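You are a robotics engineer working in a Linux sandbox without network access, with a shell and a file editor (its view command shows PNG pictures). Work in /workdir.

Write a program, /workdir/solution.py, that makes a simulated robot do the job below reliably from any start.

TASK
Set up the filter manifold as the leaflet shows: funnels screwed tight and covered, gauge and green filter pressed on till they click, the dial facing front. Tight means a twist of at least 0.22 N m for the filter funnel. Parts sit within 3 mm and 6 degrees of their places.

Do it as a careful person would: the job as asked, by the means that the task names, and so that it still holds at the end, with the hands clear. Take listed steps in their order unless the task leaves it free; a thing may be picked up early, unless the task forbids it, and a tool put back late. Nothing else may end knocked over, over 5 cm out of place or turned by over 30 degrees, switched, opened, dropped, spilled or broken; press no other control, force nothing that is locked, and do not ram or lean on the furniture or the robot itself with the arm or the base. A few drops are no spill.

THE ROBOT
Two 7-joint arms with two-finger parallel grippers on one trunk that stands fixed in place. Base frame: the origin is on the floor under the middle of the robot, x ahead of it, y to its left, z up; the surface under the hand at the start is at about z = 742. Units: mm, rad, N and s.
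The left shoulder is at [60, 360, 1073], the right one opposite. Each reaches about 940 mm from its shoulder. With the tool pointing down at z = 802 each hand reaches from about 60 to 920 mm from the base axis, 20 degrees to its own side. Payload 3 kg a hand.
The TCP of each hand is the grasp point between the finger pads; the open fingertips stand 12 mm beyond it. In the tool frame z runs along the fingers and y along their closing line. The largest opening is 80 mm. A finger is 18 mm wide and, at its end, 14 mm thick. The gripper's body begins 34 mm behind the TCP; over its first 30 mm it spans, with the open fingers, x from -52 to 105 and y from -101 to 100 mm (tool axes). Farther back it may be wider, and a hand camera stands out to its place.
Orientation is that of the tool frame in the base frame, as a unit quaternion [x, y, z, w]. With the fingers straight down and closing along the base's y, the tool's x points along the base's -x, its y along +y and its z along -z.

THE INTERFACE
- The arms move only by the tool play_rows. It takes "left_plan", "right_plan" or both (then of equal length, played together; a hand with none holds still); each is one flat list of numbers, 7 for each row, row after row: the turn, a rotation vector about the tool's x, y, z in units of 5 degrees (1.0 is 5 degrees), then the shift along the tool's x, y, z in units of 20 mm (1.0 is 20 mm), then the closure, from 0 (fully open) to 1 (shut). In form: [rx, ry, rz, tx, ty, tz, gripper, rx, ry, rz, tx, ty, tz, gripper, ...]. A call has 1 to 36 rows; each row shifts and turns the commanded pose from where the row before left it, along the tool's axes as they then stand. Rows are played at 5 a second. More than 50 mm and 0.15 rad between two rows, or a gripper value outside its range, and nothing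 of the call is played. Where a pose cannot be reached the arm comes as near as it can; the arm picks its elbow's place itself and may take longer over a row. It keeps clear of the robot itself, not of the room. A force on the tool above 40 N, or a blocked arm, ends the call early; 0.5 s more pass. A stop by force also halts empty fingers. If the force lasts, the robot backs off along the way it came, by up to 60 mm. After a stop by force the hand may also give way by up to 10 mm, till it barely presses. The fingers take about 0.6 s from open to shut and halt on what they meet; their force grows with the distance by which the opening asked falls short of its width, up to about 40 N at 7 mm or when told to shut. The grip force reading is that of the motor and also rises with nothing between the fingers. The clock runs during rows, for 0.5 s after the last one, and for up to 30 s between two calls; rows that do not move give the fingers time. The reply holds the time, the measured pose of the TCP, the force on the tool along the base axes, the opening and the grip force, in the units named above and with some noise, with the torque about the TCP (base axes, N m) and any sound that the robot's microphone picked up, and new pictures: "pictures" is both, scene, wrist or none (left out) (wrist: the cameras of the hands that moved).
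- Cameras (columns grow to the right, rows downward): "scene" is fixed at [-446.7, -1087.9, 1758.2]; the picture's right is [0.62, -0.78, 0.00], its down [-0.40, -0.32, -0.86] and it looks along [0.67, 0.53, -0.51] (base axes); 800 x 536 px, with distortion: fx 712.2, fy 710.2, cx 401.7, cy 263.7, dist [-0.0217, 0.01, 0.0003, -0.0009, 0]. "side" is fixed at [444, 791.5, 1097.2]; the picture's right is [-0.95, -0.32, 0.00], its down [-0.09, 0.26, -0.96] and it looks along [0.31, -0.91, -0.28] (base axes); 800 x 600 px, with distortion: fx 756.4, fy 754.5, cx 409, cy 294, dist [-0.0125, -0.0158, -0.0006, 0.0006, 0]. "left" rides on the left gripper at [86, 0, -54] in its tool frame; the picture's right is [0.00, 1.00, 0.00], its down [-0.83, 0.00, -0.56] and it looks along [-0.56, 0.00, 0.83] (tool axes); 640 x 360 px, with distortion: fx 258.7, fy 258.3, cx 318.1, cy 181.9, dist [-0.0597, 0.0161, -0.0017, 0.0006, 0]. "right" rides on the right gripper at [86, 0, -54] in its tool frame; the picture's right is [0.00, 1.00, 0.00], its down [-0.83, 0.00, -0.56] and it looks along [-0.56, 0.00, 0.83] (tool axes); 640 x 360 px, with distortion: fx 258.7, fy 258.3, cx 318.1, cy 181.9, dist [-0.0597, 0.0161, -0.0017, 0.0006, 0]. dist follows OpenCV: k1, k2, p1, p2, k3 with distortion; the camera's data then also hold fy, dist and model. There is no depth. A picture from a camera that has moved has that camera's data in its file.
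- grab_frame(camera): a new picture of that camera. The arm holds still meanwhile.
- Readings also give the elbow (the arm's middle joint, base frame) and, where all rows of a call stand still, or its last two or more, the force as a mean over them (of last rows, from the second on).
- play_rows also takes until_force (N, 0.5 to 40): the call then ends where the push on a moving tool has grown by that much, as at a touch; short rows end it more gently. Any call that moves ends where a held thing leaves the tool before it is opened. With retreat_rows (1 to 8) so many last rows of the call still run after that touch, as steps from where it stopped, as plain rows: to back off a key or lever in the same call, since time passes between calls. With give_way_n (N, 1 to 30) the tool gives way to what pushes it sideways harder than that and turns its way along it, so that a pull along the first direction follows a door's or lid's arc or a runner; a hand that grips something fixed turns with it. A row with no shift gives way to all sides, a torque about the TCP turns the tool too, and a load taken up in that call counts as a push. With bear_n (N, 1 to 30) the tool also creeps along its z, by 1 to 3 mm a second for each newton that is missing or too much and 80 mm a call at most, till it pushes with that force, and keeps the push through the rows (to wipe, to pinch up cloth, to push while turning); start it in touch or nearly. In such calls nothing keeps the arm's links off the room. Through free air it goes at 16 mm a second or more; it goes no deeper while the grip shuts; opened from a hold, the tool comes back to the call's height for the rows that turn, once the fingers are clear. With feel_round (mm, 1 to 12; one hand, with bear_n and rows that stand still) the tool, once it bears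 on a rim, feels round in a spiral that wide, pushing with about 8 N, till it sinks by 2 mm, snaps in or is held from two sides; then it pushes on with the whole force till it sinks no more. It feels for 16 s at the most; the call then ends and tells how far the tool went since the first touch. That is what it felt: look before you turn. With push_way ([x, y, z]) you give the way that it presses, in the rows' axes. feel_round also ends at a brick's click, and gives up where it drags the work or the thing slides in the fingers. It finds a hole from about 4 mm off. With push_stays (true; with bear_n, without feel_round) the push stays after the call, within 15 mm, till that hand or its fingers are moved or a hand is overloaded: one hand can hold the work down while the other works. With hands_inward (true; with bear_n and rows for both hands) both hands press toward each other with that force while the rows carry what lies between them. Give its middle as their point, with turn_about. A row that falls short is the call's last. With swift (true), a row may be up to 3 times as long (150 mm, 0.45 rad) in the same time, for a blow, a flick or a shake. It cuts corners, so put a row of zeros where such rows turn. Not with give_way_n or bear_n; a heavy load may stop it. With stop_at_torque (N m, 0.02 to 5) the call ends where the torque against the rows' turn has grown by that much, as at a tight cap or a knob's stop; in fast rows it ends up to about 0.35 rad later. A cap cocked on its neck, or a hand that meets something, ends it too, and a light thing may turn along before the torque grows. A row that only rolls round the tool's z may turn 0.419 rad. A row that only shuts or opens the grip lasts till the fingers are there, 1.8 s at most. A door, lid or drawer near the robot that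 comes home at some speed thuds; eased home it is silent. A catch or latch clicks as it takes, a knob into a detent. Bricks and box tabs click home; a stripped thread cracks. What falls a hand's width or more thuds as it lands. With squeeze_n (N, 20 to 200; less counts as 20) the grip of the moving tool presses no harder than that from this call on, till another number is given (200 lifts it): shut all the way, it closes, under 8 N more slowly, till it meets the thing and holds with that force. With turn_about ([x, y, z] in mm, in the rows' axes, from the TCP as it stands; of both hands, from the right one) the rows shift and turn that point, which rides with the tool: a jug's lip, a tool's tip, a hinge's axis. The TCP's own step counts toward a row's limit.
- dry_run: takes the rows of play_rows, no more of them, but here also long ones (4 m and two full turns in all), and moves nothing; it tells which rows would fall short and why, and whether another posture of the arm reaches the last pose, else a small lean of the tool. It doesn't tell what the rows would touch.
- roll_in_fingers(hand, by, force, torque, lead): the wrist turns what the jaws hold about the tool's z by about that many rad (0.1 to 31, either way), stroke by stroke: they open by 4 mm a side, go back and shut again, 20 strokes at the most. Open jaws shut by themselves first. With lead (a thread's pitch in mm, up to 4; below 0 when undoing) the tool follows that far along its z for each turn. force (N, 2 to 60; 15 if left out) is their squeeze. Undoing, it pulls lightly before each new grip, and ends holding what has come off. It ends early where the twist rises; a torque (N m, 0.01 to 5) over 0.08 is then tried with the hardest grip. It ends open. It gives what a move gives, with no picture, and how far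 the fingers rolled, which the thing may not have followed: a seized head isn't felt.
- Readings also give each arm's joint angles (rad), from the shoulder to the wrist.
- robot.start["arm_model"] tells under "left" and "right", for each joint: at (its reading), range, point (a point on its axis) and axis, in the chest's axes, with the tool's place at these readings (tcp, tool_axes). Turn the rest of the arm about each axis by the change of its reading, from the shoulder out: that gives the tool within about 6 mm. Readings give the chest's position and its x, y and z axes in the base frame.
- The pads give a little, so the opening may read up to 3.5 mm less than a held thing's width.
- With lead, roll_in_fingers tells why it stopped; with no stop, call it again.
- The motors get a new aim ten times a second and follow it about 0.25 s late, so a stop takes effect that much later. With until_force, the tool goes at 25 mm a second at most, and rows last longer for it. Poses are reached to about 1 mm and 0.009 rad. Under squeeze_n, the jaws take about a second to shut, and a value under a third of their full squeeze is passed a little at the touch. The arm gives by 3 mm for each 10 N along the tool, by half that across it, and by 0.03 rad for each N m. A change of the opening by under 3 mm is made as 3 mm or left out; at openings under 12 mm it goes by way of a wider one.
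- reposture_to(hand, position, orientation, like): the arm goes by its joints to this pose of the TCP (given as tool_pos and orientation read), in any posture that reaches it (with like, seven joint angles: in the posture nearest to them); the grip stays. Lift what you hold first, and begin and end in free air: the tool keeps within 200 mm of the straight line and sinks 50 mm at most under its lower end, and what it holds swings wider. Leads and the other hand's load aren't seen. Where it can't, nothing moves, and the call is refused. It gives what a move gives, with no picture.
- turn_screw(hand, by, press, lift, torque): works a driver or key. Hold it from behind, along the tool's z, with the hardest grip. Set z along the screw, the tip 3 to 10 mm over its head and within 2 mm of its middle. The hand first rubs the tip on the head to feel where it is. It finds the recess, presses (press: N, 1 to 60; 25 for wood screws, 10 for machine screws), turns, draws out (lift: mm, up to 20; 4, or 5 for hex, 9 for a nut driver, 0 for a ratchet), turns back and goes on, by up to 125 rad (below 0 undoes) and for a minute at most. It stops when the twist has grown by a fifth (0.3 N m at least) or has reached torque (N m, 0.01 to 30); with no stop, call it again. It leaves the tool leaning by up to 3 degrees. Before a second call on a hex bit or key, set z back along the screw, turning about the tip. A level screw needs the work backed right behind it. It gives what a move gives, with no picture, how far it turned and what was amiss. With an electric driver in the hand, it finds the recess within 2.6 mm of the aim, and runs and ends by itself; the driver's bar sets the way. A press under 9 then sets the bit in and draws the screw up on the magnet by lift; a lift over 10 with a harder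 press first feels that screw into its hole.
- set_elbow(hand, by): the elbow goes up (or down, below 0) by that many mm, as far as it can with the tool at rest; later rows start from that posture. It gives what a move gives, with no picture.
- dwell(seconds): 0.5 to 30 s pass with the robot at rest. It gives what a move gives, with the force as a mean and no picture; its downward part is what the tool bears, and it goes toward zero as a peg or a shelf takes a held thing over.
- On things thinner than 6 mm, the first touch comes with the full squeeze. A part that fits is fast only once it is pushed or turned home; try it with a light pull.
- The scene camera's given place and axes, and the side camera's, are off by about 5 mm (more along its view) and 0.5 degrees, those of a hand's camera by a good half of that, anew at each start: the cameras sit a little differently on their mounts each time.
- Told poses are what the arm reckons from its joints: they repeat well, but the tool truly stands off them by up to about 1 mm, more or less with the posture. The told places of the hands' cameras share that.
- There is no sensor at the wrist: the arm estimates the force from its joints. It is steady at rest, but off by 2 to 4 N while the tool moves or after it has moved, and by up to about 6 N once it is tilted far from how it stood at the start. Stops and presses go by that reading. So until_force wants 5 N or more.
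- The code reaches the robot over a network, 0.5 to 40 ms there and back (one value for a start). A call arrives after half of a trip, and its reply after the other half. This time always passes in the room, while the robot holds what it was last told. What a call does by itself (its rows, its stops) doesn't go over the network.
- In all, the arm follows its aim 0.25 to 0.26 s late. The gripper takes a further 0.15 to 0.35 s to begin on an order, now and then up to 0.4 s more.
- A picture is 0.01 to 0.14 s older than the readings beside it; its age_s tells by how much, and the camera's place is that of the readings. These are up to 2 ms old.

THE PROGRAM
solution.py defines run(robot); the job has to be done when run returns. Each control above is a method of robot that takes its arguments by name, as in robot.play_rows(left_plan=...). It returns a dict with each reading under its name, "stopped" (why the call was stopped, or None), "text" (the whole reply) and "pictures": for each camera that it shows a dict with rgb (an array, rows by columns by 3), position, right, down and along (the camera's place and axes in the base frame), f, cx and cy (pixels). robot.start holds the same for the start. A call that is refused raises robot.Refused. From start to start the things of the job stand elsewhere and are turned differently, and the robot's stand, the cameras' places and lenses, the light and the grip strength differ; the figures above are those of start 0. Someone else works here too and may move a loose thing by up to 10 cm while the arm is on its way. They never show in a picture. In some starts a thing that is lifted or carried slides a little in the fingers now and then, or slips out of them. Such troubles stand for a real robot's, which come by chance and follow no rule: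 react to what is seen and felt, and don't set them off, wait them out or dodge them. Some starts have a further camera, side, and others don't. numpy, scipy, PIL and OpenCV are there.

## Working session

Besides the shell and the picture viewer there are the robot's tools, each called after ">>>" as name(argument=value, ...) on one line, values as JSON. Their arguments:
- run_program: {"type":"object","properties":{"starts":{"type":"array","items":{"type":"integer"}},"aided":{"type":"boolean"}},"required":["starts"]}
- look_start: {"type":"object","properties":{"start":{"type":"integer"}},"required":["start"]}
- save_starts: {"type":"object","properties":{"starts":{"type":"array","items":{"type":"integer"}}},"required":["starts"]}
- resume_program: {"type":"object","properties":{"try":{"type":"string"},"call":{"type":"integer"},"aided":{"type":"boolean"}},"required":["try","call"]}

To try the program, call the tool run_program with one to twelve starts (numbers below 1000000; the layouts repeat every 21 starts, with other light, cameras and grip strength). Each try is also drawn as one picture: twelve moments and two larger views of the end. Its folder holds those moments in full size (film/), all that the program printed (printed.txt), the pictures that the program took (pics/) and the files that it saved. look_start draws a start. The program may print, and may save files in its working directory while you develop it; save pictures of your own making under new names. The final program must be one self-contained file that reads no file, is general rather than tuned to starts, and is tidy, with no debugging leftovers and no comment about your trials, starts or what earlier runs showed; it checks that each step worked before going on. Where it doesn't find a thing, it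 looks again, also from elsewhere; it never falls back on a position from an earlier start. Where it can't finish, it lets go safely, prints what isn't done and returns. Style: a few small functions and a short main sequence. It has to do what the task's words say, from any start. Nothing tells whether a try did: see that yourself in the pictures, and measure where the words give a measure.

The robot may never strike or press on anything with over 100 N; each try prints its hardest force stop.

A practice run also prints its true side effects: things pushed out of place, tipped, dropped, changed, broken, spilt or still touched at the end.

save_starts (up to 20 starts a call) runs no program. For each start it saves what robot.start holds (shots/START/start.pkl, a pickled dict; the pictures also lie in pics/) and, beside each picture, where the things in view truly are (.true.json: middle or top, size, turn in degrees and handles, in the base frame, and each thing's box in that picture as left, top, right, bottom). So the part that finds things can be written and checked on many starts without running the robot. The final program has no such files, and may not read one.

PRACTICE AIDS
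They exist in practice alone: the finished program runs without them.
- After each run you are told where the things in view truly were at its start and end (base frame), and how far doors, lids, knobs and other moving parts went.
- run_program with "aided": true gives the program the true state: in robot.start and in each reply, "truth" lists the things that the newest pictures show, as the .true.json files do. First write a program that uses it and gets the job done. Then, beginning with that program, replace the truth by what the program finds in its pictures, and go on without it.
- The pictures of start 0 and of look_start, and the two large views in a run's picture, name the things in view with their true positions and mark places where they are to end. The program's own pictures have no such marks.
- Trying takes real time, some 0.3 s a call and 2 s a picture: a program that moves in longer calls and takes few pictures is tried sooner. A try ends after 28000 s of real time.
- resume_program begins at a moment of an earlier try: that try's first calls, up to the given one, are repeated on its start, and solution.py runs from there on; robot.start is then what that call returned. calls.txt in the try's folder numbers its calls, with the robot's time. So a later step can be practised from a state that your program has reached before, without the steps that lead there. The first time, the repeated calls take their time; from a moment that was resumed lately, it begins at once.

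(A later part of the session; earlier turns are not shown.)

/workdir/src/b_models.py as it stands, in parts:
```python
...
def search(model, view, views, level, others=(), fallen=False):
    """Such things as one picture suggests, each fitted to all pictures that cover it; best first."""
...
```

>>> run_program(starts=[100,101,102,103,104,105,106,107,108,109,110,111], aided=true)

```text
start 100: the program ran to its end; ended at 888 s after 320 calls; force stops 0; side effects: none; picture: runs/017_start100/film.png
truly, at the start (base frame, mm): membrane support middle [611.0, 296.0, 750.0], turned -93.0 degrees; funnel cover middle [663.0, -459.0, 751.0], turned -89.0 degrees; membrane support middle [711.0, 291.0, 750.0], turned -93.0 degrees; funnel cover middle [763.0, -457.0, 751.0], turned -89.0 degrees; membrane support middle [811.0, 286.0, 750.0], turned -93.0 degrees; funnel cover middle [863.0, -454.0, 751.0], turned -89.0 degrees; filter funnel middle [661.0, -349.0, 776.0], turned -89.0 degrees; filter funnel middle [761.0, -347.0, 776.0], turned -89.0 degrees; filter funnel middle [861.0, -344.0, 776.0], turned -89.0 degrees; vacuum gauge middle [641.0, 189.0, 770.0], turned -93.0 degrees; pump guard filter middle [771.0, 183.0, 760.0], turned -93.0 degrees; green plug middle [588.0, 420.0, 740.0], turned 1.0 degrees; membrane tray middle [709.0, 236.0, 743.0], turned -93.0 degrees; white plug middle [623.0, 421.0, 740.0], turned 1.0 degrees; red plug middle [656.0, 421.0, 740.0], turned 1.0 degrees; yellow plug middle [687.0, 422.0, 740.0], turned 1.0 degrees
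truly, at the end (base frame, mm): membrane support middle [811.0, -4.0, 819.0], turned -132.0 degrees; funnel cover middle [811.0, -4.0, 900.0], turned -72.0 degrees; membrane support middle [810.0, -86.0, 819.0], turned -113.0 degrees; funnel cover middle [812.0, -86.0, 900.0], turned -72.0 degrees; membrane support middle [812.0, -168.0, 819.0], turned -93.0 degrees; funnel cover middle [813.0, -168.0, 900.0], turned -79.0 degrees; filter funnel middle [811.0, -4.0, 852.0], turned -31.0 degrees; filter funnel middle [811.0, -86.0, 852.0], turned 1.0 degrees; filter funnel middle [812.0, -168.0, 852.0], turned 29.0 degrees; vacuum gauge middle [810.0, 66.0, 822.0], turned -90.0 degrees; pump guard filter middle [812.0, -238.0, 812.0], turned -78.0 degrees; green plug middle [588.0, 420.0, 740.0], turned 1.0 degrees; white plug middle [623.0, 421.0, 740.0], turned 1.0 degrees; red plug middle [656.0, 421.0, 740.0], turned 1.0 degrees; yellow plug middle [687.0, 422.0, 740.0], turned 1.0 degrees; blue plug middle [722.0, 423.0, 740.0], turned 1.0 degrees
Looking again: the filter funnel slipped out of the fingers.

start 101: the program ran to its end; ended at 601 s after 194 calls; force stops 0; side effects: none; picture: runs/017_start101/film.png
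truly, at the start (base frame, mm): membrane support middle [632.0, 292.0, 766.0], turned -89.0 degrees; funnel cover middle [648.0, -453.0, 766.0], turned -90.0 degrees; membrane support middle [732.0, 294.0, 766.0], turned -89.0 degrees; funnel cover middle [748.0, -452.0, 766.0], turned -90.0 degrees; membrane support middle [832.0, 296.0, 766.0], turned -89.0 degrees; funnel cover middle [848.0, -452.0, 766.0], turned -90.0 degrees; filter funnel middle [648.0, -343.0, 792.0], turned -90.0 degrees; filter funnel middle [748.0, -342.0, 792.0], turned -90.0 degrees; filter funnel middle [848.0, -342.0, 792.0], turned -90.0 degrees; vacuum gauge middle [669.0, 188.0, 785.0], turned -89.0 degrees; pump guard filter middle [799.0, 190.0, 776.0], turned -89.0 degrees; membrane tray middle [733.0, 239.0, 758.0], turned -89.0 degrees; white plug middle [625.0, 427.0, 755.0], turned 0.0 degrees; red plug middle [658.0, 427.0, 755.0], turned 0.0 degrees; green plug middle [589.0, 427.0, 755.0], turned 0.0 degrees; yellow plug middle [688.0, 427.0, 755.0], turned 0.0 degrees
truly, at the end (base frame, mm): membrane support middle [816.0, 3.0, 835.0], turned -143.0 degrees; funnel cover middle [648.0, -453.0, 766.0], turned -90.0 degrees; membrane support middle [811.0, -79.0, 835.0], turned -112.0 degrees; funnel cover middle [748.0, -452.0, 766.0], turned -90.0 degrees; membrane support middle [807.0, -160.0, 835.0], turned -117.0 degrees; funnel cover middle [848.0, -452.0, 766.0], turned -90.0 degrees; filter funnel middle [816.0, 3.0, 868.0], turned -33.0 degrees; filter funnel middle [748.0, -342.0, 792.0], turned -90.0 degrees; filter funnel middle [848.0, -342.0, 792.0], turned -90.0 degrees; vacuum gauge middle [820.0, 73.0, 837.0], turned -93.0 degrees; pump guard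 filter middle [804.0, -231.0, 828.0], turned -62.0 degrees; green plug middle [589.0, 427.0, 755.0], turned 0.0 degrees; white plug middle [625.0, 427.0, 755.0], turned 0.0 degrees; red plug middle [658.0, 427.0, 755.0], turned 0.0 degrees; yellow plug middle [688.0, 427.0, 755.0], turned 0.0 degrees; blue plug middle [724.0, 428.0, 755.0], turned 0.0 degrees
Looking again: the right hand did not get to [807.  -2. 897.].
Not done: the membrane support at 81.5 mm from the middle of the manifold.
Not done: the filter funnel at 81.5 mm from the middle of the manifold.
Not done: the filter funnel at 0 mm from the middle of the manifold.
Not done: the filter funnel at -81.5 mm from the middle of the manifold.
Not done: the funnel cover at 81.5 mm from the middle of the manifold.
Not done: the funnel cover at 0 mm from the middle of the manifold.
Not done: the funnel cover at -81.5 mm from the middle of the manifold.

start 102: the program ran to its end; ended at 923 s after 330 calls; force stops 0; side effects: none; picture: runs/017_start102/film.png
truly, at the start (base frame, mm): membrane support middle [637.0, 272.0, 756.0], turned -93.0 degrees; funnel cover middle [635.0, -482.0, 756.0], turned -92.0 degrees; membrane support middle [737.0, 267.0, 756.0], turned -93.0 degrees; funnel cover middle [735.0, -485.0, 756.0], turned -92.0 degrees; membrane support middle [837.0, 262.0, 756.0], turned -93.0 degrees; funnel cover middle [835.0, -488.0, 756.0], turned -92.0 degrees; filter funnel middle [638.0, -372.0, 782.0], turned -92.0 degrees; filter funnel middle [738.0, -375.0, 782.0], turned -92.0 degrees; filter funnel middle [838.0, -378.0, 782.0], turned -92.0 degrees; vacuum gauge middle [666.0, 166.0, 775.0], turned -93.0 degrees; pump guard filter middle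 [796.0, 159.0, 766.0], turned -93.0 degrees; green plug middle [607.0, 400.0, 745.0], turned -2.0 degrees; white plug middle [642.0, 399.0, 745.0], turned -2.0 degrees; red plug middle [675.0, 397.0, 745.0], turned -2.0 degrees; yellow plug middle [706.0, 396.0, 745.0], turned -2.0 degrees; membrane tray middle [734.0, 212.0, 748.0], turned -93.0 degrees
truly, at the end (base frame, mm): membrane support middle [809.0, -37.0, 825.0], turned -81.0 degrees; funnel cover middle [806.0, -118.0, 905.0], turned -78.0 degrees; membrane support middle [805.0, -118.0, 825.0], turned -106.0 degrees; funnel cover middle [809.0, -37.0, 905.0], turned -72.0 degrees; membrane support middle [801.0, -200.0, 825.0], turned -91.0 degrees; funnel cover middle [802.0, -200.0, 905.0], turned -80.0 degrees; filter funnel middle [809.0, -36.0, 858.0], turned -34.0 degrees; filter funnel middle [805.0, -118.0, 858.0], turned 1.0 degrees; filter funnel middle [802.0, -200.0, 858.0], turned 34.0 degrees; vacuum gauge middle [812.0, 34.0, 827.0], turned -93.0 degrees; pump guard filter middle [799.0, -270.0, 818.0], turned -66.0 degrees; green plug middle [607.0, 400.0, 745.0], turned -2.0 degrees; white plug middle [642.0, 399.0, 745.0], turned -2.0 degrees; red plug middle [675.0, 397.0, 745.0], turned -2.0 degrees; yellow plug middle [706.0, 396.0, 745.0], turned -2.0 degrees; blue plug middle [741.0, 395.0, 745.0], turned -2.0 degrees
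Looking again: the funnel cover slipped out of the fingers.

start 103: the program ran to its end; ended at 507 s after 212 calls; force stops 0; side effects: none; picture: runs/017_start103/film.png
truly, at the start (base frame, mm): membrane support middle [645.0, 291.0, 764.0], turned -92.0 degrees; funnel cover middle [663.0, -466.0, 765.0], turned -89.0 degrees; membrane support middle [744.0, 289.0, 764.0], turned -92.0 degrees; funnel cover middle [763.0, -464.0, 765.0], turned -89.0 degrees; membrane support middle [844.0, 286.0, 764.0], turned -92.0 degrees; funnel cover middle [863.0, -463.0, 765.0], turned -89.0 degrees; filter funnel middle [661.0, -356.0, 790.0], turned -89.0 degrees; filter funnel middle [761.0, -354.0, 790.0], turned -89.0 degrees; filter funnel middle [861.0, -353.0, 790.0], turned -89.0 degrees; vacuum gauge middle [677.0, 186.0, 784.0], turned -92.0 degrees; pump guard filter middle [807.0, 182.0, 774.0], turned -92.0 degrees; green plug middle [596.0, 414.0, 753.0], turned 1.0 degrees; filter manifold middle [818.0, -94.0, 791.0], turned -89.0 degrees; white plug middle [631.0, 414.0, 753.0], turned 1.0 degrees; red plug middle [664.0, 414.0, 753.0], turned 1.0 degrees; membrane tray middle [743.0, 234.0, 757.0], turned -92.0 degrees
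truly, at the end (base frame, mm): membrane support middle [645.0, 291.0, 764.0], turned -92.0 degrees; funnel cover middle [663.0, -466.0, 765.0], turned -89.0 degrees; membrane support middle [744.0, 289.0, 764.0], turned -92.0 degrees; funnel cover middle [763.0, -464.0, 765.0], turned -89.0 degrees; membrane support middle [844.0, 286.0, 764.0], turned -92.0 degrees; funnel cover middle [863.0, -463.0, 765.0], turned -89.0 degrees; filter funnel middle [661.0, -356.0, 790.0], turned -89.0 degrees; filter funnel middle [761.0, -354.0, 790.0], turned -89.0 degrees; filter funnel middle [861.0, -353.0, 790.0], turned -89.0 degrees; vacuum gauge middle [816.0, 58.0, 836.0], turned -89.0 degrees; pump guard filter middle [784.0, -161.0, 768.0], turned 168.0 degrees; green plug middle [596.0, 414.0, 753.0], turned 1.0 degrees; white plug middle [631.0, 414.0, 753.0], turned 1.0 degrees; red plug middle [664.0, 414.0, 753.0], turned 1.0 degrees; yellow plug middle [695.0, 415.0, 753.0], turned 1.0 degrees; blue plug middle [730.0, 415.0, 753.0], turned 1.0 degrees
Looking again: the green filter slipped out of the fingers.
Looking again: no green filter can be taken.
Looking again: no green filter can be taken.
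Looking again: no green filter can be taken.
Looking again: no green filter can be taken.
Looking again: no green filter can be taken.
Looking again: no green filter can be taken.
Looking again: no green filter can be taken.
Looking again: no green filter can be taken.
Looking again: no green filter can be taken.
Looking again: no green filter can be taken.
Looking again: no green filter can be taken.
Looking again: no green filter can be taken.
Looking again: no green filter can be taken.
Looking again: no green filter can be taken.
Looking again: no green filter can be taken.
Not done: the green filter at -152 mm from the middle of the manifold.
Not done: the membrane support at 81.5 mm from the middle of the manifold.
Not done: the membrane support at 0 mm from the middle of the manifold.
Not done: the membrane support at -81.5 mm from the middle of the manifold.
Not done: the filter funnel at 81.5 mm from the middle of the manifold.
Not done: the filter funnel at 0 mm from the middle of the manifold.
Not done: the filter funnel at -81.5 mm from the middle of the manifold.
Not done: the funnel cover at 81.5 mm from the middle of the manifold.
Not done: the funnel cover at 0 mm from the middle of the manifold.
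Not done: the funnel cover at -81.5 mm from the middle of the manifold.

start 104: the program ran to its end; ended at 1038 s after 403 calls; force stops 0; side effects: none; picture: runs/017_start104/film.png
truly, at the start (base frame, mm): membrane support middle [667.0, 272.0, 758.0], turned -91.0 degrees; funnel cover middle [656.0, -468.0, 759.0], turned -91.0 degrees; membrane support middle [767.0, 270.0, 758.0], turned -91.0 degrees; funnel cover middle [756.0, -470.0, 759.0], turned -91.0 degrees; membrane support middle [867.0, 269.0, 758.0], turned -91.0 degrees; funnel cover middle [856.0, -471.0, 759.0], turned -91.0 degrees; filter funnel middle [657.0, -358.0, 784.0], turned -91.0 degrees; filter funnel middle [757.0, -360.0, 784.0], turned -91.0 degrees; filter funnel middle [857.0, -361.0, 784.0], turned -91.0 degrees; vacuum gauge middle [701.0, 166.0, 778.0], turned -91.0 degrees; pump guard filter middle [831.0, 164.0, 768.0], turned -91.0 degrees; green plug middle [613.0, 413.0, 748.0], turned -1.0 degrees; white plug middle [649.0, 412.0, 748.0], turned -1.0 degrees; red plug middle [682.0, 412.0, 748.0], turned -1.0 degrees; filter manifold middle [821.0, -101.0, 785.0], turned -91.0 degrees; yellow plug middle [712.0, 411.0, 748.0], turned -1.0 degrees
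truly, at the end (base frame, mm): membrane support middle [825.0, -18.0, 827.0], turned -107.0 degrees; funnel cover middle [826.0, -19.0, 908.0], turned -66.0 degrees; membrane support middle [811.0, -100.0, 827.0], turned -115.0 degrees; funnel cover middle [812.0, -99.0, 908.0], turned -76.0 degrees; membrane support middle [796.0, -179.0, 827.0], turned -121.0 degrees; funnel cover middle [797.0, -180.0, 908.0], turned -81.0 degrees; filter funnel middle [825.0, -18.0, 860.0], turned -42.0 degrees; filter funnel middle [811.0, -99.0, 860.0], turned -5.0 degrees; filter funnel middle [796.0, -180.0, 860.0], turned 98.0 degrees; vacuum gauge middle [837.0, 51.0, 830.0], turned -100.0 degrees; pump guard filter middle [784.0, -249.0, 820.0], turned -56.0 degrees; green plug middle [613.0, 413.0, 748.0], turned -1.0 degrees; white plug middle [649.0, 412.0, 748.0], turned -1.0 degrees; red plug middle [682.0, 412.0, 748.0], turned -1.0 degrees; yellow plug middle [712.0, 411.0, 748.0], turned -1.0 degrees; blue plug middle [748.0, 411.0, 748.0], turned -1.0 degrees
Looking again: the filter funnel does not go onto its seat.

start 105: the program ran to its end; ended at 862 s after 314 calls; force stops 0; side effects: none; picture: runs/017_start105/film.png
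truly, at the start (base frame, mm): membrane support middle [655.0, 263.0, 754.0], turned -91.0 degrees; funnel cover middle [622.0, -488.0, 754.0], turned -95.0 degrees; membrane support middle [755.0, 261.0, 754.0], turned -91.0 degrees; funnel cover middle [722.0, -496.0, 754.0], turned -95.0 degrees; membrane support middle [855.0, 259.0, 754.0], turned -91.0 degrees; funnel cover middle [821.0, -505.0, 754.0], turned -95.0 degrees; filter funnel middle [631.0, -378.0, 780.0], turned -95.0 degrees; filter funnel middle [731.0, -387.0, 780.0], turned -95.0 degrees; filter funnel middle [831.0, -395.0, 780.0], turned -95.0 degrees; vacuum gauge middle [688.0, 158.0, 773.0], turned -91.0 degrees; pump guard filter middle [818.0, 155.0, 764.0], turned -91.0 degrees; filter manifold middle [821.0, -128.0, 781.0], turned -93.0 degrees; funnel tray middle [726.0, -442.0, 743.0], turned -95.0 degrees; membrane tray middle [754.0, 206.0, 746.0], turned -91.0 degrees; green plug middle [633.0, 393.0, 743.0], turned -3.0 degrees; white plug middle [668.0, 391.0, 743.0], turned -3.0 degrees
truly, at the end (base frame, mm): membrane support middle [825.0, -47.0, 823.0], turned -100.0 degrees; funnel cover middle [826.0, -48.0, 903.0], turned -78.0 degrees; membrane support middle [820.0, -129.0, 823.0], turned -105.0 degrees; funnel cover middle [816.0, -211.0, 903.0], turned -84.0 degrees; membrane support middle [815.0, -211.0, 823.0], turned -111.0 degrees; funnel cover middle [820.0, -129.0, 903.0], turned -84.0 degrees; filter funnel middle [825.0, -47.0, 856.0], turned -37.0 degrees; filter funnel middle [820.0, -129.0, 856.0], turned -2.0 degrees; filter funnel middle [815.0, -211.0, 856.0], turned 3.0 degrees; vacuum gauge middle [829.0, 23.0, 825.0], turned -94.0 degrees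; pump guard filter middle [811.0, -281.0, 816.0], turned -65.0 degrees; green plug middle [633.0, 393.0, 743.0], turned -3.0 degrees; white plug middle [668.0, 391.0, 743.0], turned -3.0 degrees; red plug middle [701.0, 389.0, 743.0], turned -3.0 degrees; funnel tray middle [726.0, -442.0, 743.0], turned -95.0 degrees; yellow plug middle [731.0, 387.0, 743.0], turned -3.0 degrees

start 106: the program ran to its end; ended at 1002 s after 300 calls; force stops 2, the hardest at 48 N; side effects: none; picture: runs/017_start106/film.png
truly, at the start (base frame, mm): membrane support middle [649.0, 232.0, 757.0], turned -93.0 degrees; funnel cover middle [611.0, -513.0, 758.0], turned -94.0 degrees; membrane support middle [749.0, 227.0, 757.0], turned -93.0 degrees; funnel cover middle [710.0, -520.0, 758.0], turned -94.0 degrees; membrane support middle [849.0, 221.0, 757.0], turned -93.0 degrees; funnel cover middle [810.0, -527.0, 758.0], turned -94.0 degrees; filter funnel middle [618.0, -403.0, 783.0], turned -94.0 degrees; filter funnel middle [718.0, -410.0, 783.0], turned -94.0 degrees; filter funnel middle [818.0, -417.0, 783.0], turned -94.0 degrees; vacuum gauge middle [678.0, 125.0, 777.0], turned -93.0 degrees; pump guard filter middle [808.0, 118.0, 767.0], turned -93.0 degrees; filter manifold middle [796.0, -155.0, 784.0], turned -94.0 degrees; green plug middle [616.0, 369.0, 747.0], turned -4.0 degrees; funnel tray middle [714.0, -465.0, 746.0], turned -94.0 degrees; white plug middle [651.0, 367.0, 747.0], turned -4.0 degrees
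truly, at the end (base frame, mm): membrane support middle [743.0, -134.0, 826.0], turned -152.0 degrees; funnel cover middle [611.0, -513.0, 758.0], turned -94.0 degrees; membrane support middle [800.0, -75.0, 826.0], turned -128.0 degrees; funnel cover middle [710.0, -520.0, 758.0], turned -94.0 degrees; membrane support middle [688.0, -194.0, 826.0], turned -151.0 degrees; funnel cover middle [810.0, -527.0, 758.0], turned -94.0 degrees; filter funnel middle [800.0, -75.0, 859.0], turned -80.0 degrees; filter funnel middle [612.0, -130.0, 779.0], turned 108.0 degrees; filter funnel middle [613.0, -128.0, 859.0], turned 19.0 degrees; vacuum gauge middle [848.0, -24.0, 829.0], turned -134.0 degrees; pump guard filter middle [639.0, -244.0, 819.0], turned -97.0 degrees; green plug middle [616.0, 369.0, 747.0], turned -4.0 degrees; white plug middle [651.0, 367.0, 747.0], turned -4.0 degrees; red plug middle [684.0, 364.0, 747.0], turned -4.0 degrees; yellow plug middle [715.0, 362.0, 747.0], turned -4.0 degrees; funnel tray middle [714.0, -465.0, 746.0], turned -94.0 degrees
Looking again: the manifold is not where it was.
Looking again: the manifold is not where it was.
Looking again: the manifold is not where it was.
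Not done: the filter funnel at 0 mm from the middle of the manifold.
Not done: the filter funnel at -81.5 mm from the middle of the manifold.
Not done: the funnel cover at 81.5 mm from the middle of the manifold.
Not done: the funnel cover at 0 mm from the middle of the manifold.
Not done: the funnel cover at -81.5 mm from the middle of the manifold.

start 107: the program ran to its end; ended at 836 s after 302 calls; force stops 0; side effects: none; picture: runs/017_start107/film.png
truly, at the start (base frame, mm): membrane support middle [653.0, 191.0, 758.0], turned -95.0 degrees; funnel cover middle [613.0, -556.0, 759.0], turned -96.0 degrees; membrane support middle [753.0, 183.0, 758.0], turned -95.0 degrees; funnel cover middle [712.0, -566.0, 759.0], turned -96.0 degrees; membrane support middle [852.0, 174.0, 758.0], turned -95.0 degrees; funnel cover middle [812.0, -577.0, 759.0], turned -96.0 degrees; filter funnel middle [625.0, -446.0, 784.0], turned -96.0 degrees; filter funnel middle [724.0, -457.0, 784.0], turned -96.0 degrees; filter funnel middle [823.0, -467.0, 784.0], turned -96.0 degrees; vacuum gauge middle [679.0, 84.0, 778.0], turned -95.0 degrees; pump guard filter middle [809.0, 73.0, 768.0], turned -95.0 degrees; green plug middle [650.0, 325.0, 748.0], turned -6.0 degrees; white plug middle [685.0, 322.0, 748.0], turned -6.0 degrees; red plug middle [718.0, 318.0, 748.0], turned -6.0 degrees; yellow plug middle [749.0, 315.0, 748.0], turned -6.0 degrees; blue plug middle [784.0, 311.0, 748.0], turned -6.0 degrees
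truly, at the end (base frame, mm): membrane support middle [822.0, -123.0, 827.0], turned -98.0 degrees; funnel cover middle [822.0, -123.0, 908.0], turned -78.0 degrees; membrane support middle [810.0, -204.0, 827.0], turned -97.0 degrees; funnel cover middle [810.0, -204.0, 908.0], turned -79.0 degrees; membrane support middle [801.0, -285.0, 827.0], turned -122.0 degrees; funnel cover middle [800.0, -285.0, 908.0], turned -84.0 degrees; filter funnel middle [821.0, -123.0, 860.0], turned -37.0 degrees; filter funnel middle [810.0, -204.0, 860.0], turned 3.0 degrees; filter funnel middle [800.0, -285.0, 860.0], turned 29.0 degrees; vacuum gauge middle [830.0, -53.0, 830.0], turned -97.0 degrees; pump guard filter middle [791.0, -355.0, 820.0], turned -77.0 degrees; green plug middle [650.0, 325.0, 748.0], turned -6.0 degrees; white plug middle [685.0, 322.0, 748.0], turned -6.0 degrees; funnel tray middle [718.0, -512.0, 747.0], turned -96.0 degrees; red plug middle [718.0, 318.0, 748.0], turned -6.0 degrees; yellow plug middle [749.0, 315.0, 748.0], turned -6.0 degrees

start 108: the program ran to its end; ended at 971 s after 339 calls; force stops 0; side effects: none; picture: runs/017_start108/film.png
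truly, at the start (base frame, mm): membrane support middle [631.0, 238.0, 755.0], turned -95.0 degrees; funnel cover middle [627.0, -510.0, 756.0], turned -94.0 degrees; membrane support middle [730.0, 228.0, 755.0], turned -95.0 degrees; funnel cover middle [726.0, -517.0, 756.0], turned -94.0 degrees; membrane support middle [830.0, 219.0, 755.0], turned -95.0 degrees; funnel cover middle [826.0, -524.0, 756.0], turned -94.0 degrees; filter funnel middle [635.0, -400.0, 781.0], turned -94.0 degrees; filter funnel middle [734.0, -407.0, 781.0], turned -94.0 degrees; filter funnel middle [834.0, -415.0, 781.0], turned -94.0 degrees; vacuum gauge middle [656.0, 130.0, 775.0], turned -95.0 degrees; pump guard filter middle [785.0, 118.0, 765.0], turned -95.0 degrees; membrane tray middle [725.0, 174.0, 748.0], turned -95.0 degrees; green plug middle [637.0, 372.0, 744.0], turned -3.0 degrees; white plug middle [673.0, 369.0, 744.0], turned -3.0 degrees; red plug middle [705.0, 367.0, 744.0], turned -3.0 degrees; yellow plug middle [736.0, 366.0, 744.0], turned -3.0 degrees
truly, at the end (base frame, mm): membrane support middle [827.0, -68.0, 824.0], turned -114.0 degrees; funnel cover middle [816.0, -231.0, 905.0], turned -83.0 degrees; membrane support middle [815.0, -231.0, 824.0], turned -120.0 degrees; funnel cover middle [822.0, -149.0, 905.0], turned -83.0 degrees; membrane support middle [821.0, -149.0, 824.0], turned 153.0 degrees; funnel cover middle [826.0, -67.0, 905.0], turned -69.0 degrees; filter funnel middle [826.0, -67.0, 857.0], turned -34.0 degrees; filter funnel middle [821.0, -149.0, 857.0], turned -1.0 degrees; filter funnel middle [815.0, -231.0, 857.0], turned 4.0 degrees; vacuum gauge middle [831.0, 2.0, 827.0], turned -94.0 degrees; pump guard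 filter middle [811.0, -301.0, 817.0], turned -74.0 degrees; green plug middle [637.0, 372.0, 744.0], turned -3.0 degrees; white plug middle [673.0, 369.0, 744.0], turned -3.0 degrees; red plug middle [705.0, 367.0, 744.0], turned -3.0 degrees; funnel tray middle [730.0, -462.0, 744.0], turned -94.0 degrees; yellow plug middle [736.0, 366.0, 744.0], turned -3.0 degrees
Looking again: the membrane support slipped out of the fingers.
Looking again: the filter funnel is not where it was.

start 109: the program ran to its end; ended at 844 s after 316 calls; force stops 0; side effects: none; picture: runs/017_start109/film.png
truly, at the start (base frame, mm): membrane support middle [608.0, 294.0, 755.0], turned -89.0 degrees; funnel cover middle [631.0, -450.0, 756.0], turned -88.0 degrees; membrane support middle [708.0, 295.0, 755.0], turned -89.0 degrees; funnel cover middle [730.0, -446.0, 756.0], turned -88.0 degrees; membrane support middle [808.0, 297.0, 755.0], turned -89.0 degrees; funnel cover middle [830.0, -442.0, 756.0], turned -88.0 degrees; filter funnel middle [626.0, -340.0, 781.0], turned -88.0 degrees; filter funnel middle [726.0, -336.0, 781.0], turned -88.0 degrees; filter funnel middle [826.0, -333.0, 781.0], turned -88.0 degrees; vacuum gauge middle [645.0, 189.0, 775.0], turned -89.0 degrees; pump guard filter middle [775.0, 191.0, 765.0], turned -89.0 degrees; membrane tray middle [709.0, 240.0, 748.0], turned -89.0 degrees; green plug middle [594.0, 434.0, 745.0], turned 1.0 degrees; funnel tray middle [728.0, -391.0, 744.0], turned -88.0 degrees; filter manifold middle [819.0, -72.0, 782.0], turned -89.0 degrees; white plug middle [629.0, 434.0, 745.0], turned 1.0 degrees
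truly, at the end (base frame, mm): membrane support middle [821.0, 11.0, 824.0], turned -130.0 degrees; funnel cover middle [820.0, 12.0, 905.0], turned -61.0 degrees; membrane support middle [817.0, -70.0, 824.0], turned -111.0 degrees; funnel cover middle [819.0, -69.0, 905.0], turned -74.0 degrees; membrane support middle [816.0, -152.0, 824.0], turned -131.0 degrees; funnel cover middle [816.0, -152.0, 905.0], turned -70.0 degrees; filter funnel middle [820.0, 12.0, 857.0], turned -26.0 degrees; filter funnel middle [818.0, -70.0, 857.0], turned -8.0 degrees; filter funnel middle [816.0, -152.0, 857.0], turned -13.0 degrees; vacuum gauge middle [822.0, 82.0, 827.0], turned -91.0 degrees; pump guard filter middle [815.0, -222.0, 817.0], turned -75.0 degrees; green plug middle [594.0, 434.0, 745.0], turned 1.0 degrees; white plug middle [629.0, 434.0, 745.0], turned 1.0 degrees; red plug middle [662.0, 435.0, 745.0], turned 1.0 degrees; yellow plug middle [693.0, 435.0, 745.0], turned 1.0 degrees; blue plug middle [728.0, 436.0, 745.0], turned 1.0 degrees

start 110: the program ran to its end; ended at 929 s after 331 calls; force stops 0; side effects: none; picture: runs/017_start110/film.png
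truly, at the start (base frame, mm): membrane support middle [663.0, 263.0, 752.0], turned -90.0 degrees; funnel cover middle [643.0, -494.0, 752.0], turned -92.0 degrees; membrane support middle [763.0, 262.0, 752.0], turned -90.0 degrees; funnel cover middle [743.0, -498.0, 752.0], turned -92.0 degrees; membrane support middle [863.0, 262.0, 752.0], turned -90.0 degrees; funnel cover middle [843.0, -502.0, 752.0], turned -92.0 degrees; filter funnel middle [647.0, -384.0, 778.0], turned -92.0 degrees; filter funnel middle [747.0, -388.0, 778.0], turned -92.0 degrees; filter funnel middle [847.0, -392.0, 778.0], turned -92.0 degrees; vacuum gauge middle [698.0, 158.0, 771.0], turned -90.0 degrees; pump guard filter middle [828.0, 157.0, 762.0], turned -90.0 degrees; green plug middle [618.0, 388.0, 741.0], turned -1.0 degrees; white plug middle [653.0, 388.0, 741.0], turned -1.0 degrees; membrane tray middle [763.0, 207.0, 744.0], turned -90.0 degrees; red plug middle [686.0, 387.0, 741.0], turned -1.0 degrees; yellow plug middle [717.0, 386.0, 741.0], turned -1.0 degrees
truly, at the end (base frame, mm): membrane support middle [825.0, -45.0, 821.0], turned -97.0 degrees; funnel cover middle [826.0, -45.0, 901.0], turned -78.0 degrees; membrane support middle [824.0, -127.0, 821.0], turned -101.0 degrees; funnel cover middle [824.0, -127.0, 901.0], turned -78.0 degrees; membrane support middle [822.0, -208.0, 821.0], turned -57.0 degrees; funnel cover middle [823.0, -208.0, 901.0], turned -83.0 degrees; filter funnel middle [825.0, -44.0, 854.0], turned -35.0 degrees; filter funnel middle [824.0, -126.0, 854.0], turned -8.0 degrees; filter funnel middle [822.0, -208.0, 854.0], turned -14.0 degrees; vacuum gauge middle [826.0, 26.0, 823.0], turned -91.0 degrees; pump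 guard filter middle [821.0, -278.0, 814.0], turned -57.0 degrees; green plug middle [618.0, 388.0, 741.0], turned -1.0 degrees; white plug middle [653.0, 388.0, 741.0], turned -1.0 degrees; red plug middle [686.0, 387.0, 741.0], turned -1.0 degrees; yellow plug middle [717.0, 386.0, 741.0], turned -1.0 degrees; funnel tray middle [745.0, -443.0, 741.0], turned -92.0 degrees
Looking again: the membrane support is not where it was.

start 111: the program ran to its end; ended at 916 s after 338 calls; force stops 0; side effects: none; picture: runs/017_start111/film.png
truly, at the start (base frame, mm): membrane support middle [612.0, 303.0, 755.0], turned -86.0 degrees; funnel cover middle [652.0, -439.0, 755.0], turned -87.0 degrees; membrane support middle [711.0, 310.0, 755.0], turned -86.0 degrees; funnel cover middle [752.0, -434.0, 755.0], turned -87.0 degrees; membrane support middle [811.0, 318.0, 755.0], turned -86.0 degrees; funnel cover middle [852.0, -430.0, 755.0], turned -87.0 degrees; filter funnel middle [647.0, -329.0, 781.0], turned -87.0 degrees; filter funnel middle [747.0, -324.0, 781.0], turned -87.0 degrees; filter funnel middle [847.0, -320.0, 781.0], turned -87.0 degrees; vacuum gauge middle [655.0, 201.0, 774.0], turned -86.0 degrees; pump guard filter middle [784.0, 211.0, 765.0], turned -86.0 degrees; green plug middle [577.0, 439.0, 744.0], turned 2.0 degrees; white plug middle [612.0, 440.0, 744.0], turned 2.0 degrees; red plug middle [645.0, 441.0, 744.0], turned 2.0 degrees; membrane tray middle [716.0, 255.0, 747.0], turned -86.0 degrees; yellow plug middle [676.0, 442.0, 744.0], turned 2.0 degrees
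truly, at the end (base frame, mm): membrane support middle [811.0, 20.0, 824.0], turned -127.0 degrees; funnel cover middle [812.0, 20.0, 904.0], turned -64.0 degrees; membrane support middle [809.0, -144.0, 824.0], turned -121.0 degrees; funnel cover middle [810.0, -144.0, 904.0], turned -58.0 degrees; membrane support middle [809.0, -62.0, 824.0], turned -93.0 degrees; funnel cover middle [811.0, -61.0, 904.0], turned -78.0 degrees; filter funnel middle [811.0, 20.0, 857.0], turned -24.0 degrees; filter funnel middle [810.0, -62.0, 857.0], turned -7.0 degrees; filter funnel middle [809.0, -144.0, 857.0], turned -23.0 degrees; vacuum gauge middle [811.0, 90.0, 826.0], turned -90.0 degrees; pump guard filter middle [809.0, -214.0, 817.0], turned -61.0 degrees; green plug middle [577.0, 439.0, 744.0], turned 2.0 degrees; white plug middle [612.0, 440.0, 744.0], turned 2.0 degrees; red plug middle [645.0, 441.0, 744.0], turned 2.0 degrees; yellow plug middle [676.0, 442.0, 744.0], turned 2.0 degrees; blue plug middle [711.0, 444.0, 744.0], turned 2.0 degrees
Looking again: the funnel cover slipped out of the fingers.
```

```bash
cd /workdir; grep -B32 -m1 SETBACK runs/017_start101/trace.txt | grep -v jaws | cut -c1-200; echo; grep -n -E "SETBACK|manifold s|stopped.*(40|force on the tool (rose|exc))" runs/017_start106/trace.txt | sed -n '11,40p' | cut -c1-200
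```

```text
130 install.screw r t 337.7 [806.9, -5.2, 905.3] 70/25/0 F [0.7, 1.7, -1.8] Tz 0.0 o 65.8 
132 install.screw r t 345.8 [804.6, 1.1, 904.4] -20/25/0 F [-2.2, 2.9, 1.0] Tz -0.05 o 57.7 
134 install.screw r t 350.9 [807.7, -4.8, 901.6] 70/26/1 F [0.7, 2.4, -1.3] Tz -0.05 o 65.8 
136 install.screw r t 359.0 [805.0, 1.1, 901.1] -20/25/0 F [0.0, 5.6, -2.1] Tz 0.0 o 57.7 
138 install.screw r t 364.4 [806.4, -5.7, 903.2] 70/25/0 F [0.1, 2.1, -0.9] Tz -0.16 o 65.8 
140 install.screw r t 372.6 [803.9, 1.8, 902.2] -20/25/0 F [-2.5, 4.7, -0.6] Tz -0.05 o 57.7 
142 install.screw r t 377.6 [808.0, -6.5, 901.1] 70/25/0 F [0.0, 2.8, -2.0] Tz -0.11 o 65.8 
144 install.screw r t 386.2 [804.4, 2.0, 900.4] -20/25/0 F [0.1, 6.3, -2.3] Tz -0.1 o 57.7 
146 install.screw r t 391.7 [807.4, -6.1, 901.9] 70/25/0 F [0.7, 2.6, 0.0] Tz -0.15 o 65.8 
148 install.screw r t 401.3 [803.6, -2.0, 901.9] 17/25/0 F [-3.2, 4.6, -0.2] Tz -0.09 o 57.7 
149 install.screw r t 407.1 [803.9, 2.0, 901.6] -20/25/0 F [1.5, 8.8, -1.3] Tz -0.01 o 57.7 
151 install.screw r t 412.4 [807.6, -6.8, 902.0] 70/25/0 F [-1.1, 2.6, -1.9] Tz -0.23 o 65.8 
153 install.screw r t 415.6 [806.8, -5.9, 901.9] 63/25/0 F [-1.2, 2.3, -1.3] Tz -0.27 o 57.7 ['stopped in row 6 (right hand): the torque grew by the amount asked; the commanded pose is now the measure
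155 install.screw r t 417.6 [805.9, -3.7, 900.7] 70/25/0 F [-0.7, 2.0, 0.0] Tz -0.03 o 65.8 
157 install.screw r t 429.7 [804.9, -0.7, 901.2] 18/25/0 F [3.1, 1.5, 1.7] Tz 0.77 o 57.5 
158 install.screw r t 435.8 [804.1, 3.6, 900.7] -19/25/0 F [0.8, 8.1, -1.2] Tz 0.36 o 55.9 
160 install.screw r t 441.4 [809.5, -8.7, 902.6] 69/25/0 F [5.8, -1.4, -0.3] Tz -0.11 o 64.9 
## SETBACK the right hand did not get to [807.  -2. 897.]

178:## refind_manifold manifold s 1.27 at [ 796.7 -154.8  784.6] tilt 0 yaw -3.8 ERR [0.7 0.2 0.6] tilt 0 yaw -4.0 moved [-0.1  0.2 -0.1]
194:## refind_manifold manifold s 1.22 at [ 796.8 -153.3  784.6] tilt 0 yaw -4.1 ERR [0.8 1.7 0.6] tilt 0 yaw -4.0 moved [ 0.1  1.5 -0. ]
250:## refind_manifold manifold s 0.23 at [ 795.8 -153.4  784.5] tilt 0 yaw -3.5 ERR [ 51.8 -20.4   0.5] tilt 0 yaw -44.0 moved [-0.9 -0.1 -0.1]
251:## SETBACK the manifold is not where it was
291:## survey manifold s 1.22 at [ 796.7 -153.3  784.6] tilt 0 yaw -4.1 ERR [ 52.7 -19.3   0.6] tilt 0 yaw -44.0
308:## refind_manifold manifold s 0.20 at [ 796.3 -153.5  784.6] tilt 0 yaw -3.1 ERR [ 52.3 -19.5   0.6] tilt 0 yaw -44.0 moved [-0.5 -0.2 -0. ]
309:## SETBACK the manifold is not where it was
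310:222 let_go.set_down r t 661.8 [613.3, -126.5, 833.6] 106/25/0 F [-1.0, 3.2, -0.4] Tz 0.1 o 57.6 ['stops so far: 1, the hardest at 40 N', 'stopped in row 13 (right hand): the force on the tool pass
311:## SETBACK the right hand did not get to [ 613. -124.  828.]
347:## survey manifold s 1.22 at [ 796.7 -153.3  784.6] tilt 0 yaw -4.1 ERR [ 52.7 -19.3   0.6] tilt 0 yaw -43.0
363:## refind_manifold manifold s 0.23 at [ 795.3 -153.5  784.5] tilt 0 yaw -3.4 ERR [ 51.3 -19.5   0.5] tilt 0 yaw -43.0 moved [-1.5 -0.2 -0. ]
364:## SETBACK the manifold is not where it was
366:## SETBACK the right hand did not get to [ 613. -124.  827.]
402:## survey manifold s 1.22 at [ 796.7 -153.3  784.6] tilt 0 yaw -4.1 ERR [ 52.7 -19.3   0.6] tilt 0 yaw -43.0
```

```bash
cd /workdir && grep -B42 -m1 SETBACK runs/017_start104/trace.txt | head -22 | cut -c1-170; echo; grep -B4 -A12 -m1 SETBACK runs/017_start103/trace.txt | grep -v sweep| cut -c1-220; grep "survey filter" runs/017_start103/trace.txt | head -3
```

```text
## refind funnel s 1.22 at [ 858.  -361.4  784.6] tilt 0 ERR [ 1.  -0.4  0.6] tilt 0 moved [-1.   0.2  0.7]
257 pick r t 680.1 [855.7, -361.7, 816.7] 0/25/0 F [-2.6, 0.1, 0.1] Tz 0.06 o 80.0 
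258 pick.jaws r t 682.0 [856.3, -361.4, 816.7] 0/25/0 F [-1.5, 0.2, -1.4] Tz -0.01 o 57.9 
259 pick r t 683.5 [856.2, -361.6, 838.4] 0/25/0 F [-1.6, -0.4, -2.4] Tz -0.05 o 57.9 
260 install r t 688.3 [812.1, -186.0, 950.7] 104/25/0 F [-0.5, -0.5, -3.6] Tz -0.04 o 57.9 
## check_load funnel s 1.25 at [ 811.7 -184.6  918.6] tilt 0 ERR [-0.3  0.4  0.6] tilt 0 moved [ 0.  -0.3 -0. ]
## refind_manifold manifold s 0.39 at [ 805.1 -102.9  785.5] tilt 0 yaw -0.7 ERR [-5.9 -3.9  0.5] tilt 0 yaw -10.0 moved [-8.6 -0.4 -0. ]
261 install r t 690.1 [804.8, -186.3, 927.4] 105/25/0 F [-0.9, -1.1, -3.5] Tz -0.06 o 57.9 
## check_load funnel s 1.21 at [ 804.2 -185.2  895.1] tilt 0 ERR [ 0.2 -0.2  0.1] tilt 0 moved [-0.2 -0.3 -0.2]
262 install.insert r t 691.4 [805.6, -185.0, 916.7] 104/25/0 F [-0.1, 1.3, -2.3] Tz 0.13 o 57.9 
263 install.insert r t 693.4 [805.3, -185.6, 912.8] 104/25/0 F [-1.6, -0.1, -3.1] Tz -0.08 o 57.9 ["stopped in row 7 (right hand): the force on the tool changed by as muc
264 install.insert r t 694.8 [805.2, -185.7, 912.9] 104/25/0 F [-1.2, 0.4, -3.4] Tz -0.1 o 57.9 ["stopped in row 4 (right hand): the force on the tool changed by as much 
265 install.insert r t 695.7 [806.4, -185.3, 916.3] 104/25/0 F [-1.4, -0.2, -4.2] Tz 0.0 o 57.9 
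266 install.insert r t 697.6 [806.9, -185.3, 912.7] 104/25/0 F [-0.9, 1.0, -2.7] Tz 0.07 o 57.9 ["stopped in row 7 (right hand): the force on the tool changed by as much 
267 install.insert r t 698.9 [807.0, -185.5, 912.6] 104/25/0 F [-0.5, 1.8, -2.5] Tz 0.09 o 57.9 ["stopped in row 4 (right hand): the force on the tool changed by as much 
268 install.insert r t 699.9 [803.1, -185.1, 916.1] 104/25/0 F [-1.5, 1.0, -5.2] Tz 0.0 o 57.9 
269 install.insert r t 701.6 [803.3, -185.3, 912.8] 104/25/0 F [-0.2, 1.2, -1.2] Tz -0.06 o 57.9 ["stopped in row 6 (right hand): the force on the tool changed by as much
270 install.insert r t 703.0 [803.3, -185.4, 912.8] 104/25/0 F [-0.2, 1.4, -1.1] Tz -0.06 o 57.9 ["stopped in row 4 (right hand): the force on the tool changed by as much
271 install.insert r t 703.9 [804.8, -183.4, 916.4] 104/25/0 F [-1.0, 0.4, -4.3] Tz -0.12 o 57.9 
272 install.insert r t 705.7 [805.1, -183.5, 912.7] 104/25/0 F [-1.5, 1.0, -2.8] Tz -0.02 o 57.9 ["stopped in row 6 (right hand): the force on the tool changed by as much
273 install.insert r t 707.0 [805.2, -183.6, 912.7] 104/25/0 F [-0.9, 1.1, -3.3] Tz -0.08 o 57.9 ["stopped in row 4 (right hand): the force on the tool changed by as much
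274 install.insert r t 708.0 [804.7, -187.1, 916.4] 105/25/0 F [-0.6, 0.8, -4.1] Tz -0.1 o 57.9 

43 pick r t 119.3 [632.4, -64.9, 771.8] 16/10/0 F [-0.9, 0.9, -0.1] Tz 0.17 o 74.1 
44 pick.jaws r t 121.2 [632.4, -65.0, 771.7] 16/10/0 F [-0.9, 0.8, -0.1] Tz 0.18 o 48.4 
45 pick r t 122.7 [632.6, -65.1, 794.1] 16/10/0 F [-0.8, -0.9, -2.2] Tz -0.09 o 48.4 
46 install r t 125.2 [748.5, -177.1, 878.9] 34/10/0 F [-0.6, -2.1, -0.4] Tz 0.09 o 0.0 ['stopped in row 9 (right hand): the held thing left the tool; the commanded pose is now the measured one']
## SETBACK the green filter slipped out of the fingers
## review support s 1.12 at [645.  291.2 764.2] tilt 1 ERR [0.  0.2 0.2] tilt 0 moved [ 0.2  0.3 -0.1]
## survey filter s 0.85 at [807.  181.9 775.8] tilt 0 ERR [ 0.  -0.1  1.8] tilt 0
## survey filter s 1.03 at [ 785.7 -162.4  766.8] tilt 55 ERR [ 1.7 -1.4 -1.2] tilt 56
## survey filter s 1.02 at [ 785.4 -162.4  767.2] tilt 55 ERR [ 1.4 -1.4 -0.8] tilt 56
```

```bash
cd /workdir && cat > dev/screws.py <<'E'
import re,sys,glob,numpy as np
for f in sorted(sum([glob.glob(f'/workdir/runs/{a}*/trace.txt') for a in sys.argv[1:]],[])):
    tot=None;h0=0;out=''
    for l in open(f):
        m=re.match(r'(\d+) (\S+) \w t \S+ (\[.*?\]) (-?\d+)/\S+ F (\[.*?\]) Tz (\S+) o (\S+)(.*)',l)
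        if m:
            h=int(m[4])
            if m[2]=='install.screw' and float(m[7])<62:
                if tot is None: tot=0; out=f[14:26]+' '+m[1]+':'
                tot+=h0-h
                if tot>600 or 'stopped' in m[8]: out+=f" {tot}({h0}>{h},{m[6]},{m[7]}){'S' if 'stopped' in m[8] else ''}"
            h0=h
        m=re.search(r'manifold s .* ERR .* yaw (\S+)',l)
        if m:
            if tot is not None: print(out,'yaw',yaw,'>',m[1]); tot=None
            yaw=m[1]
E
python3 dev/screws.py 016 017; grep -h -m2 "torque grew" runs/017_start10[02]/trace.txt | cut -c90-300
```

```text
016_start0/t 174: 630(67>-23,0.01,57.4) 684(67>13,0.09,57.4) 720(13>-23,0.25,57.4) 725(67>62,-0.3,57.4)S 729(67>63,0.83,56.8)S yaw -3.0 > -3.0
016_start0/t 235: 633(97>7,0.11,57.1) 687(96>42,0.02,57.1) 722(42>7,0.36,57.1) 725(97>94,-0.3,57.1)S 726(97>96,-0.6,56.8)S yaw -3.0 > -4.0
016_start0/t 296: 633(106>16,-0.02,57.4) 687(107>53,0.06,57.4) 723(53>17,0.27,57.4) 725(107>105,-0.43,57.1)S 725(106>106,-0.53,57.1)S yaw -4.0 > -4.0
016_start4/t 144: 630(71>-19,0.14,57.8) 684(71>17,0.13,57.8) 720(17>-19,0.18,57.8) 726(71>65,0.51,57.8)S 727(71>70,-0.61,57.8)S yaw 1.0 > 1.0
016_start4/t 205: 630(91>21,0.28,57.8) 684(91>37,0.11,58.0) 701(37>20,-0.01,58.0) 724(91>68,-0.01,58.0)S 725(91>90,-0.45,58.0)S yaw 1.0 > 1.0
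016_start4/t 274: 640(101>21,-0.03,57.6) 693(101>48,-0.02,57.4) 720(48>21,0.3,57.4) 722(101>99,-0.51,57.8)S 739(101>84,-0.47,57.4)S yaw 1.0 > 1.0
017_start100 138: 632(67>-23,-0.13,58.0) 686(67>13,-0.19,58.0) 722(13>-23,-0.17,58.0) 730(67>59,0.1,57.6)S 735(67>62,0.65,58.0)S yaw 2.0 > 2.0
017_start100 187: 654(97>43,0.03,57.2) 675(43>22,-0.17,57.2) 724(97>48,0.54,58.0)S 725(97>96,-0.41,57.6)S yaw 2.0 > 1.0
017_start100 240: 631(107>17,-0.21,57.2) 684(107>54,-0.03,57.2) 720(54>18,-0.38,57.2)S 722(107>105,-0.3,57.2)S yaw 1.0 > 0.0
017_start101 120: 630(70>-20,-0.1,57.7) 683(70>17,-0.09,57.7) 720(17>-20,-0.01,57.7) 727(70>63,-0.27,57.7)S 779(70>18,0.77,57.5) 816(18>-19,0.36,55.9) yaw 0.0 > -3.0
017_start102 131: 629(68>-22,-0.12,58.0) 682(69>16,-0.07,58.0) 720(16>-22,-0.09,58.0) 725(68>63,-0.57,58.0)S 729(68>64,0.72,57.5)S yaw -2.0 > -2.0
017_start102 180: 630(103>13,-0.17,57.5) 683(103>50,-0.06,57.5) 719(50>14,0.13,57.5) 725(103>97,0.32,57.7)S 726(103>102,0.35,57.0)S yaw -2.0 > -2.0
017_start102 229: 629(108>18,-0.25,58.0) 682(108>55,-0.28,58.0) 719(55>18,-0.11,58.0) 723(108>104,0.19,58.0)S 724(109>108,-0.09,57.5)S yaw -2.0 > -3.0
017_start104 132: 631(69>-21,0.14,57.6) 685(69>15,0.13,57.6) 720(15>-20,0.22,57.6) 724(69>65,0.11,57.6)S 777(70>17,0.69,57.0) 814(17>-20,0.59,57.6) 816(69>67,-0.37,57.6)S 825(69>60,-0.74,57.0)S yaw -1.0 > -9.0
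017_start104 211: 653(94>41,-0.03,57.9) 674(41>20,-0.07,57.9) 721(94>47,-0.24,57.6)S 722(94>93,0.33,57.3)S yaw -9.0 > -10.0
017_start104 319: 629(105>15,0.08,57.9) 682(105>52,0.03,57.6) 719(52>15,0.38,57.6) 721(105>103,-0.33,57.9)S 722(105>104,-0.32,57.6)S yaw -10.0 > -10.0
017_start105 132: 630(67>-23,-0.01,57.4) 683(67>14,-0.13,57.4) 720(14>-23,-0.06,57.4) 725(67>62,-0.41,57.4)S 729(67>63,-0.49,57.0)S yaw -3.0 > -3.0
017_start105 181: 650(101>48,-0.09,57.4) 682(48>16,0.02,57.4) 725(102>59,0.06,57.4)S 728(102>99,-0.49,57.0)S yaw -3.0 > -3.0
017_start105 230: 629(107>17,-0.13,57.4) 682(107>54,-0.08,57.4) 719(54>17,0.16,57.4) 722(106>103,-0.22,57.4)S 725(107>104,0.36,57.0)S yaw -3.0 > -4.0
017_start106 130: 632(66>-24,0.06,57.4) 686(66>12,0.02,57.4) 722(12>-24,0.18,57.4) 726(66>62,-0.17,57.3)S 778(66>14,0.79,57.9) 788(14>4,-0.83,57.8)S yaw -4.0 > -44.0
017_start107 120: 630(64>-26,-0.04,58.1) 683(64>11,-0.03,58.1) 720(11>-26,0.19,58.1) 725(64>59,0.37,58.1)S 730(64>59,-0.74,57.6)S yaw -6.0 > -6.0
017_start107 169: 630(104>14,-0.14,57.8) 684(104>50,-0.17,57.6) 720(50>14,-0.07,57.6) 722(104>102,-0.37,57.8)S 727(104>99,-0.4,57.6)S yaw -6.0 > -7.0
017_start107 218: 630(108>18,-0.09,57.6) 683(108>55,-0.14,57.4) 720(55>18,0.03,57.4) 723(108>105,0.37,57.4)S 723(108>108,-0.32,56.9)S yaw -7.0 > -7.0
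017_start108 138: 633(66>-24,0.14,57.8) 687(67>13,-0.04,57.8) 724(13>-24,-0.03,57.8) 739(67>52,-0.46,57.6)S 741(67>65,-0.03,57.0)S yaw -4.0 > -4.0
017_start108 200: 648(101>48,0.16,57.4) 680(48>16,-0.02,57.4) 725(101>56,0.0,57.0)S 726(101>100,0.54,57.0)S yaw -4.0 > -4.0
017_start108 249: 631(106>16,-0.08,57.6) 685(107>53,0.16,57.4) 721(53>17,0.06,57.4) 724(106>103,0.09,57.4)S 727(107>104,0.46,57.0)S yaw -4.0 > -4.0
017_start109 120: 630(71>-19,0.06,57.7) 683(71>18,0.08,57.7) 720(18>-19,0.07,57.7) 725(71>66,0.1,57.7)S 726(71>70,0.62,57.7)S yaw 1.0 > 1.0
017_start109 169: 654(91>37,0.13,57.0) 675(37>16,-0.19,57.0) 728(91>38,-0.07,57.7) 749(38>17,0.74,57.7) 754(90>85,-0.3,57.7)S 754(92>92,-0.11,57.0)S yaw 1.0 > -1.0
017_start109 227: 640(101>21,0.05,57.7) 693(101>48,0.11,57.0) 720(48>21,0.33,57.0) 722(101>99,-0.38,58.1)S 723(101>100,-0.58,58.1)S yaw -1.0 > -1.0
017_start110 145: 632(64>-27,-0.1,57.6) 685(64>11,-0.06,57.6) 722(11>-26,-0.07,57.6) 726(64>60,-0.08,57.6)S 727(64>63,-0.11,57.2)S yaw -1.0 > -1.0
017_start110 194: 640(94>13,0.04,58.1) 694(94>40,0.0,57.4) 720(40>14,-0.04,57.4) 724(94>90,0.14,57.6)S 726(94>92,-0.4,57.0)S yaw -1.0 > -1.0
017_start110 247: 630(104>14,0.16,58.1) 684(104>50,0.1,57.6) 720(50>14,0.08,57.6) 724(104>100,0.56,58.1)S 725(104>103,-0.08,57.6)S yaw -1.0 > -1.0
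017_start111 121: 629(72>-18,0.1,57.7) 683(72>18,-0.05,57.7) 719(18>-18,0.0,57.7) 726(72>65,-0.18,57.7)S 727(73>72,-0.66,57.7)S yaw 2.0 > 2.0
017_start111 170: 630(93>22,-0.19,57.7) 683(92>39,-0.28,58.0) 699(39>23,-0.14,58.0) 723(92>68,-0.69,58.0)S 775(92>40,0.59,57.7) 792(40>23,0.72,57.5) 793(92>91,-0.41,57.5)S 794(93>92,-0.46,57.2)S yaw 2.0 > 0.0
017_start111 236: 650(103>49,-0.13,57.7) 682(49>17,-0.1,57.7) 724(103>61,-0.01,57.2)S 730(103>97,-0.35,57.5)S yaw 0.0 > -1.0
 ['stopped in row 7 (right hand): the torque grew by the amount asked; the commanded pose is now the measured one']
.0 ['stopped in row 5 (right hand): the torque grew by the amount asked; the commanded pose is now the measured one']
58.0 ['stopped in row 5 (right hand): the torque grew by the amount asked; the commanded pose is now the measured one']
.5 ['stopped in row 6 (right hand): the torque grew by the amount asked; the commanded pose is now the measured one']
```

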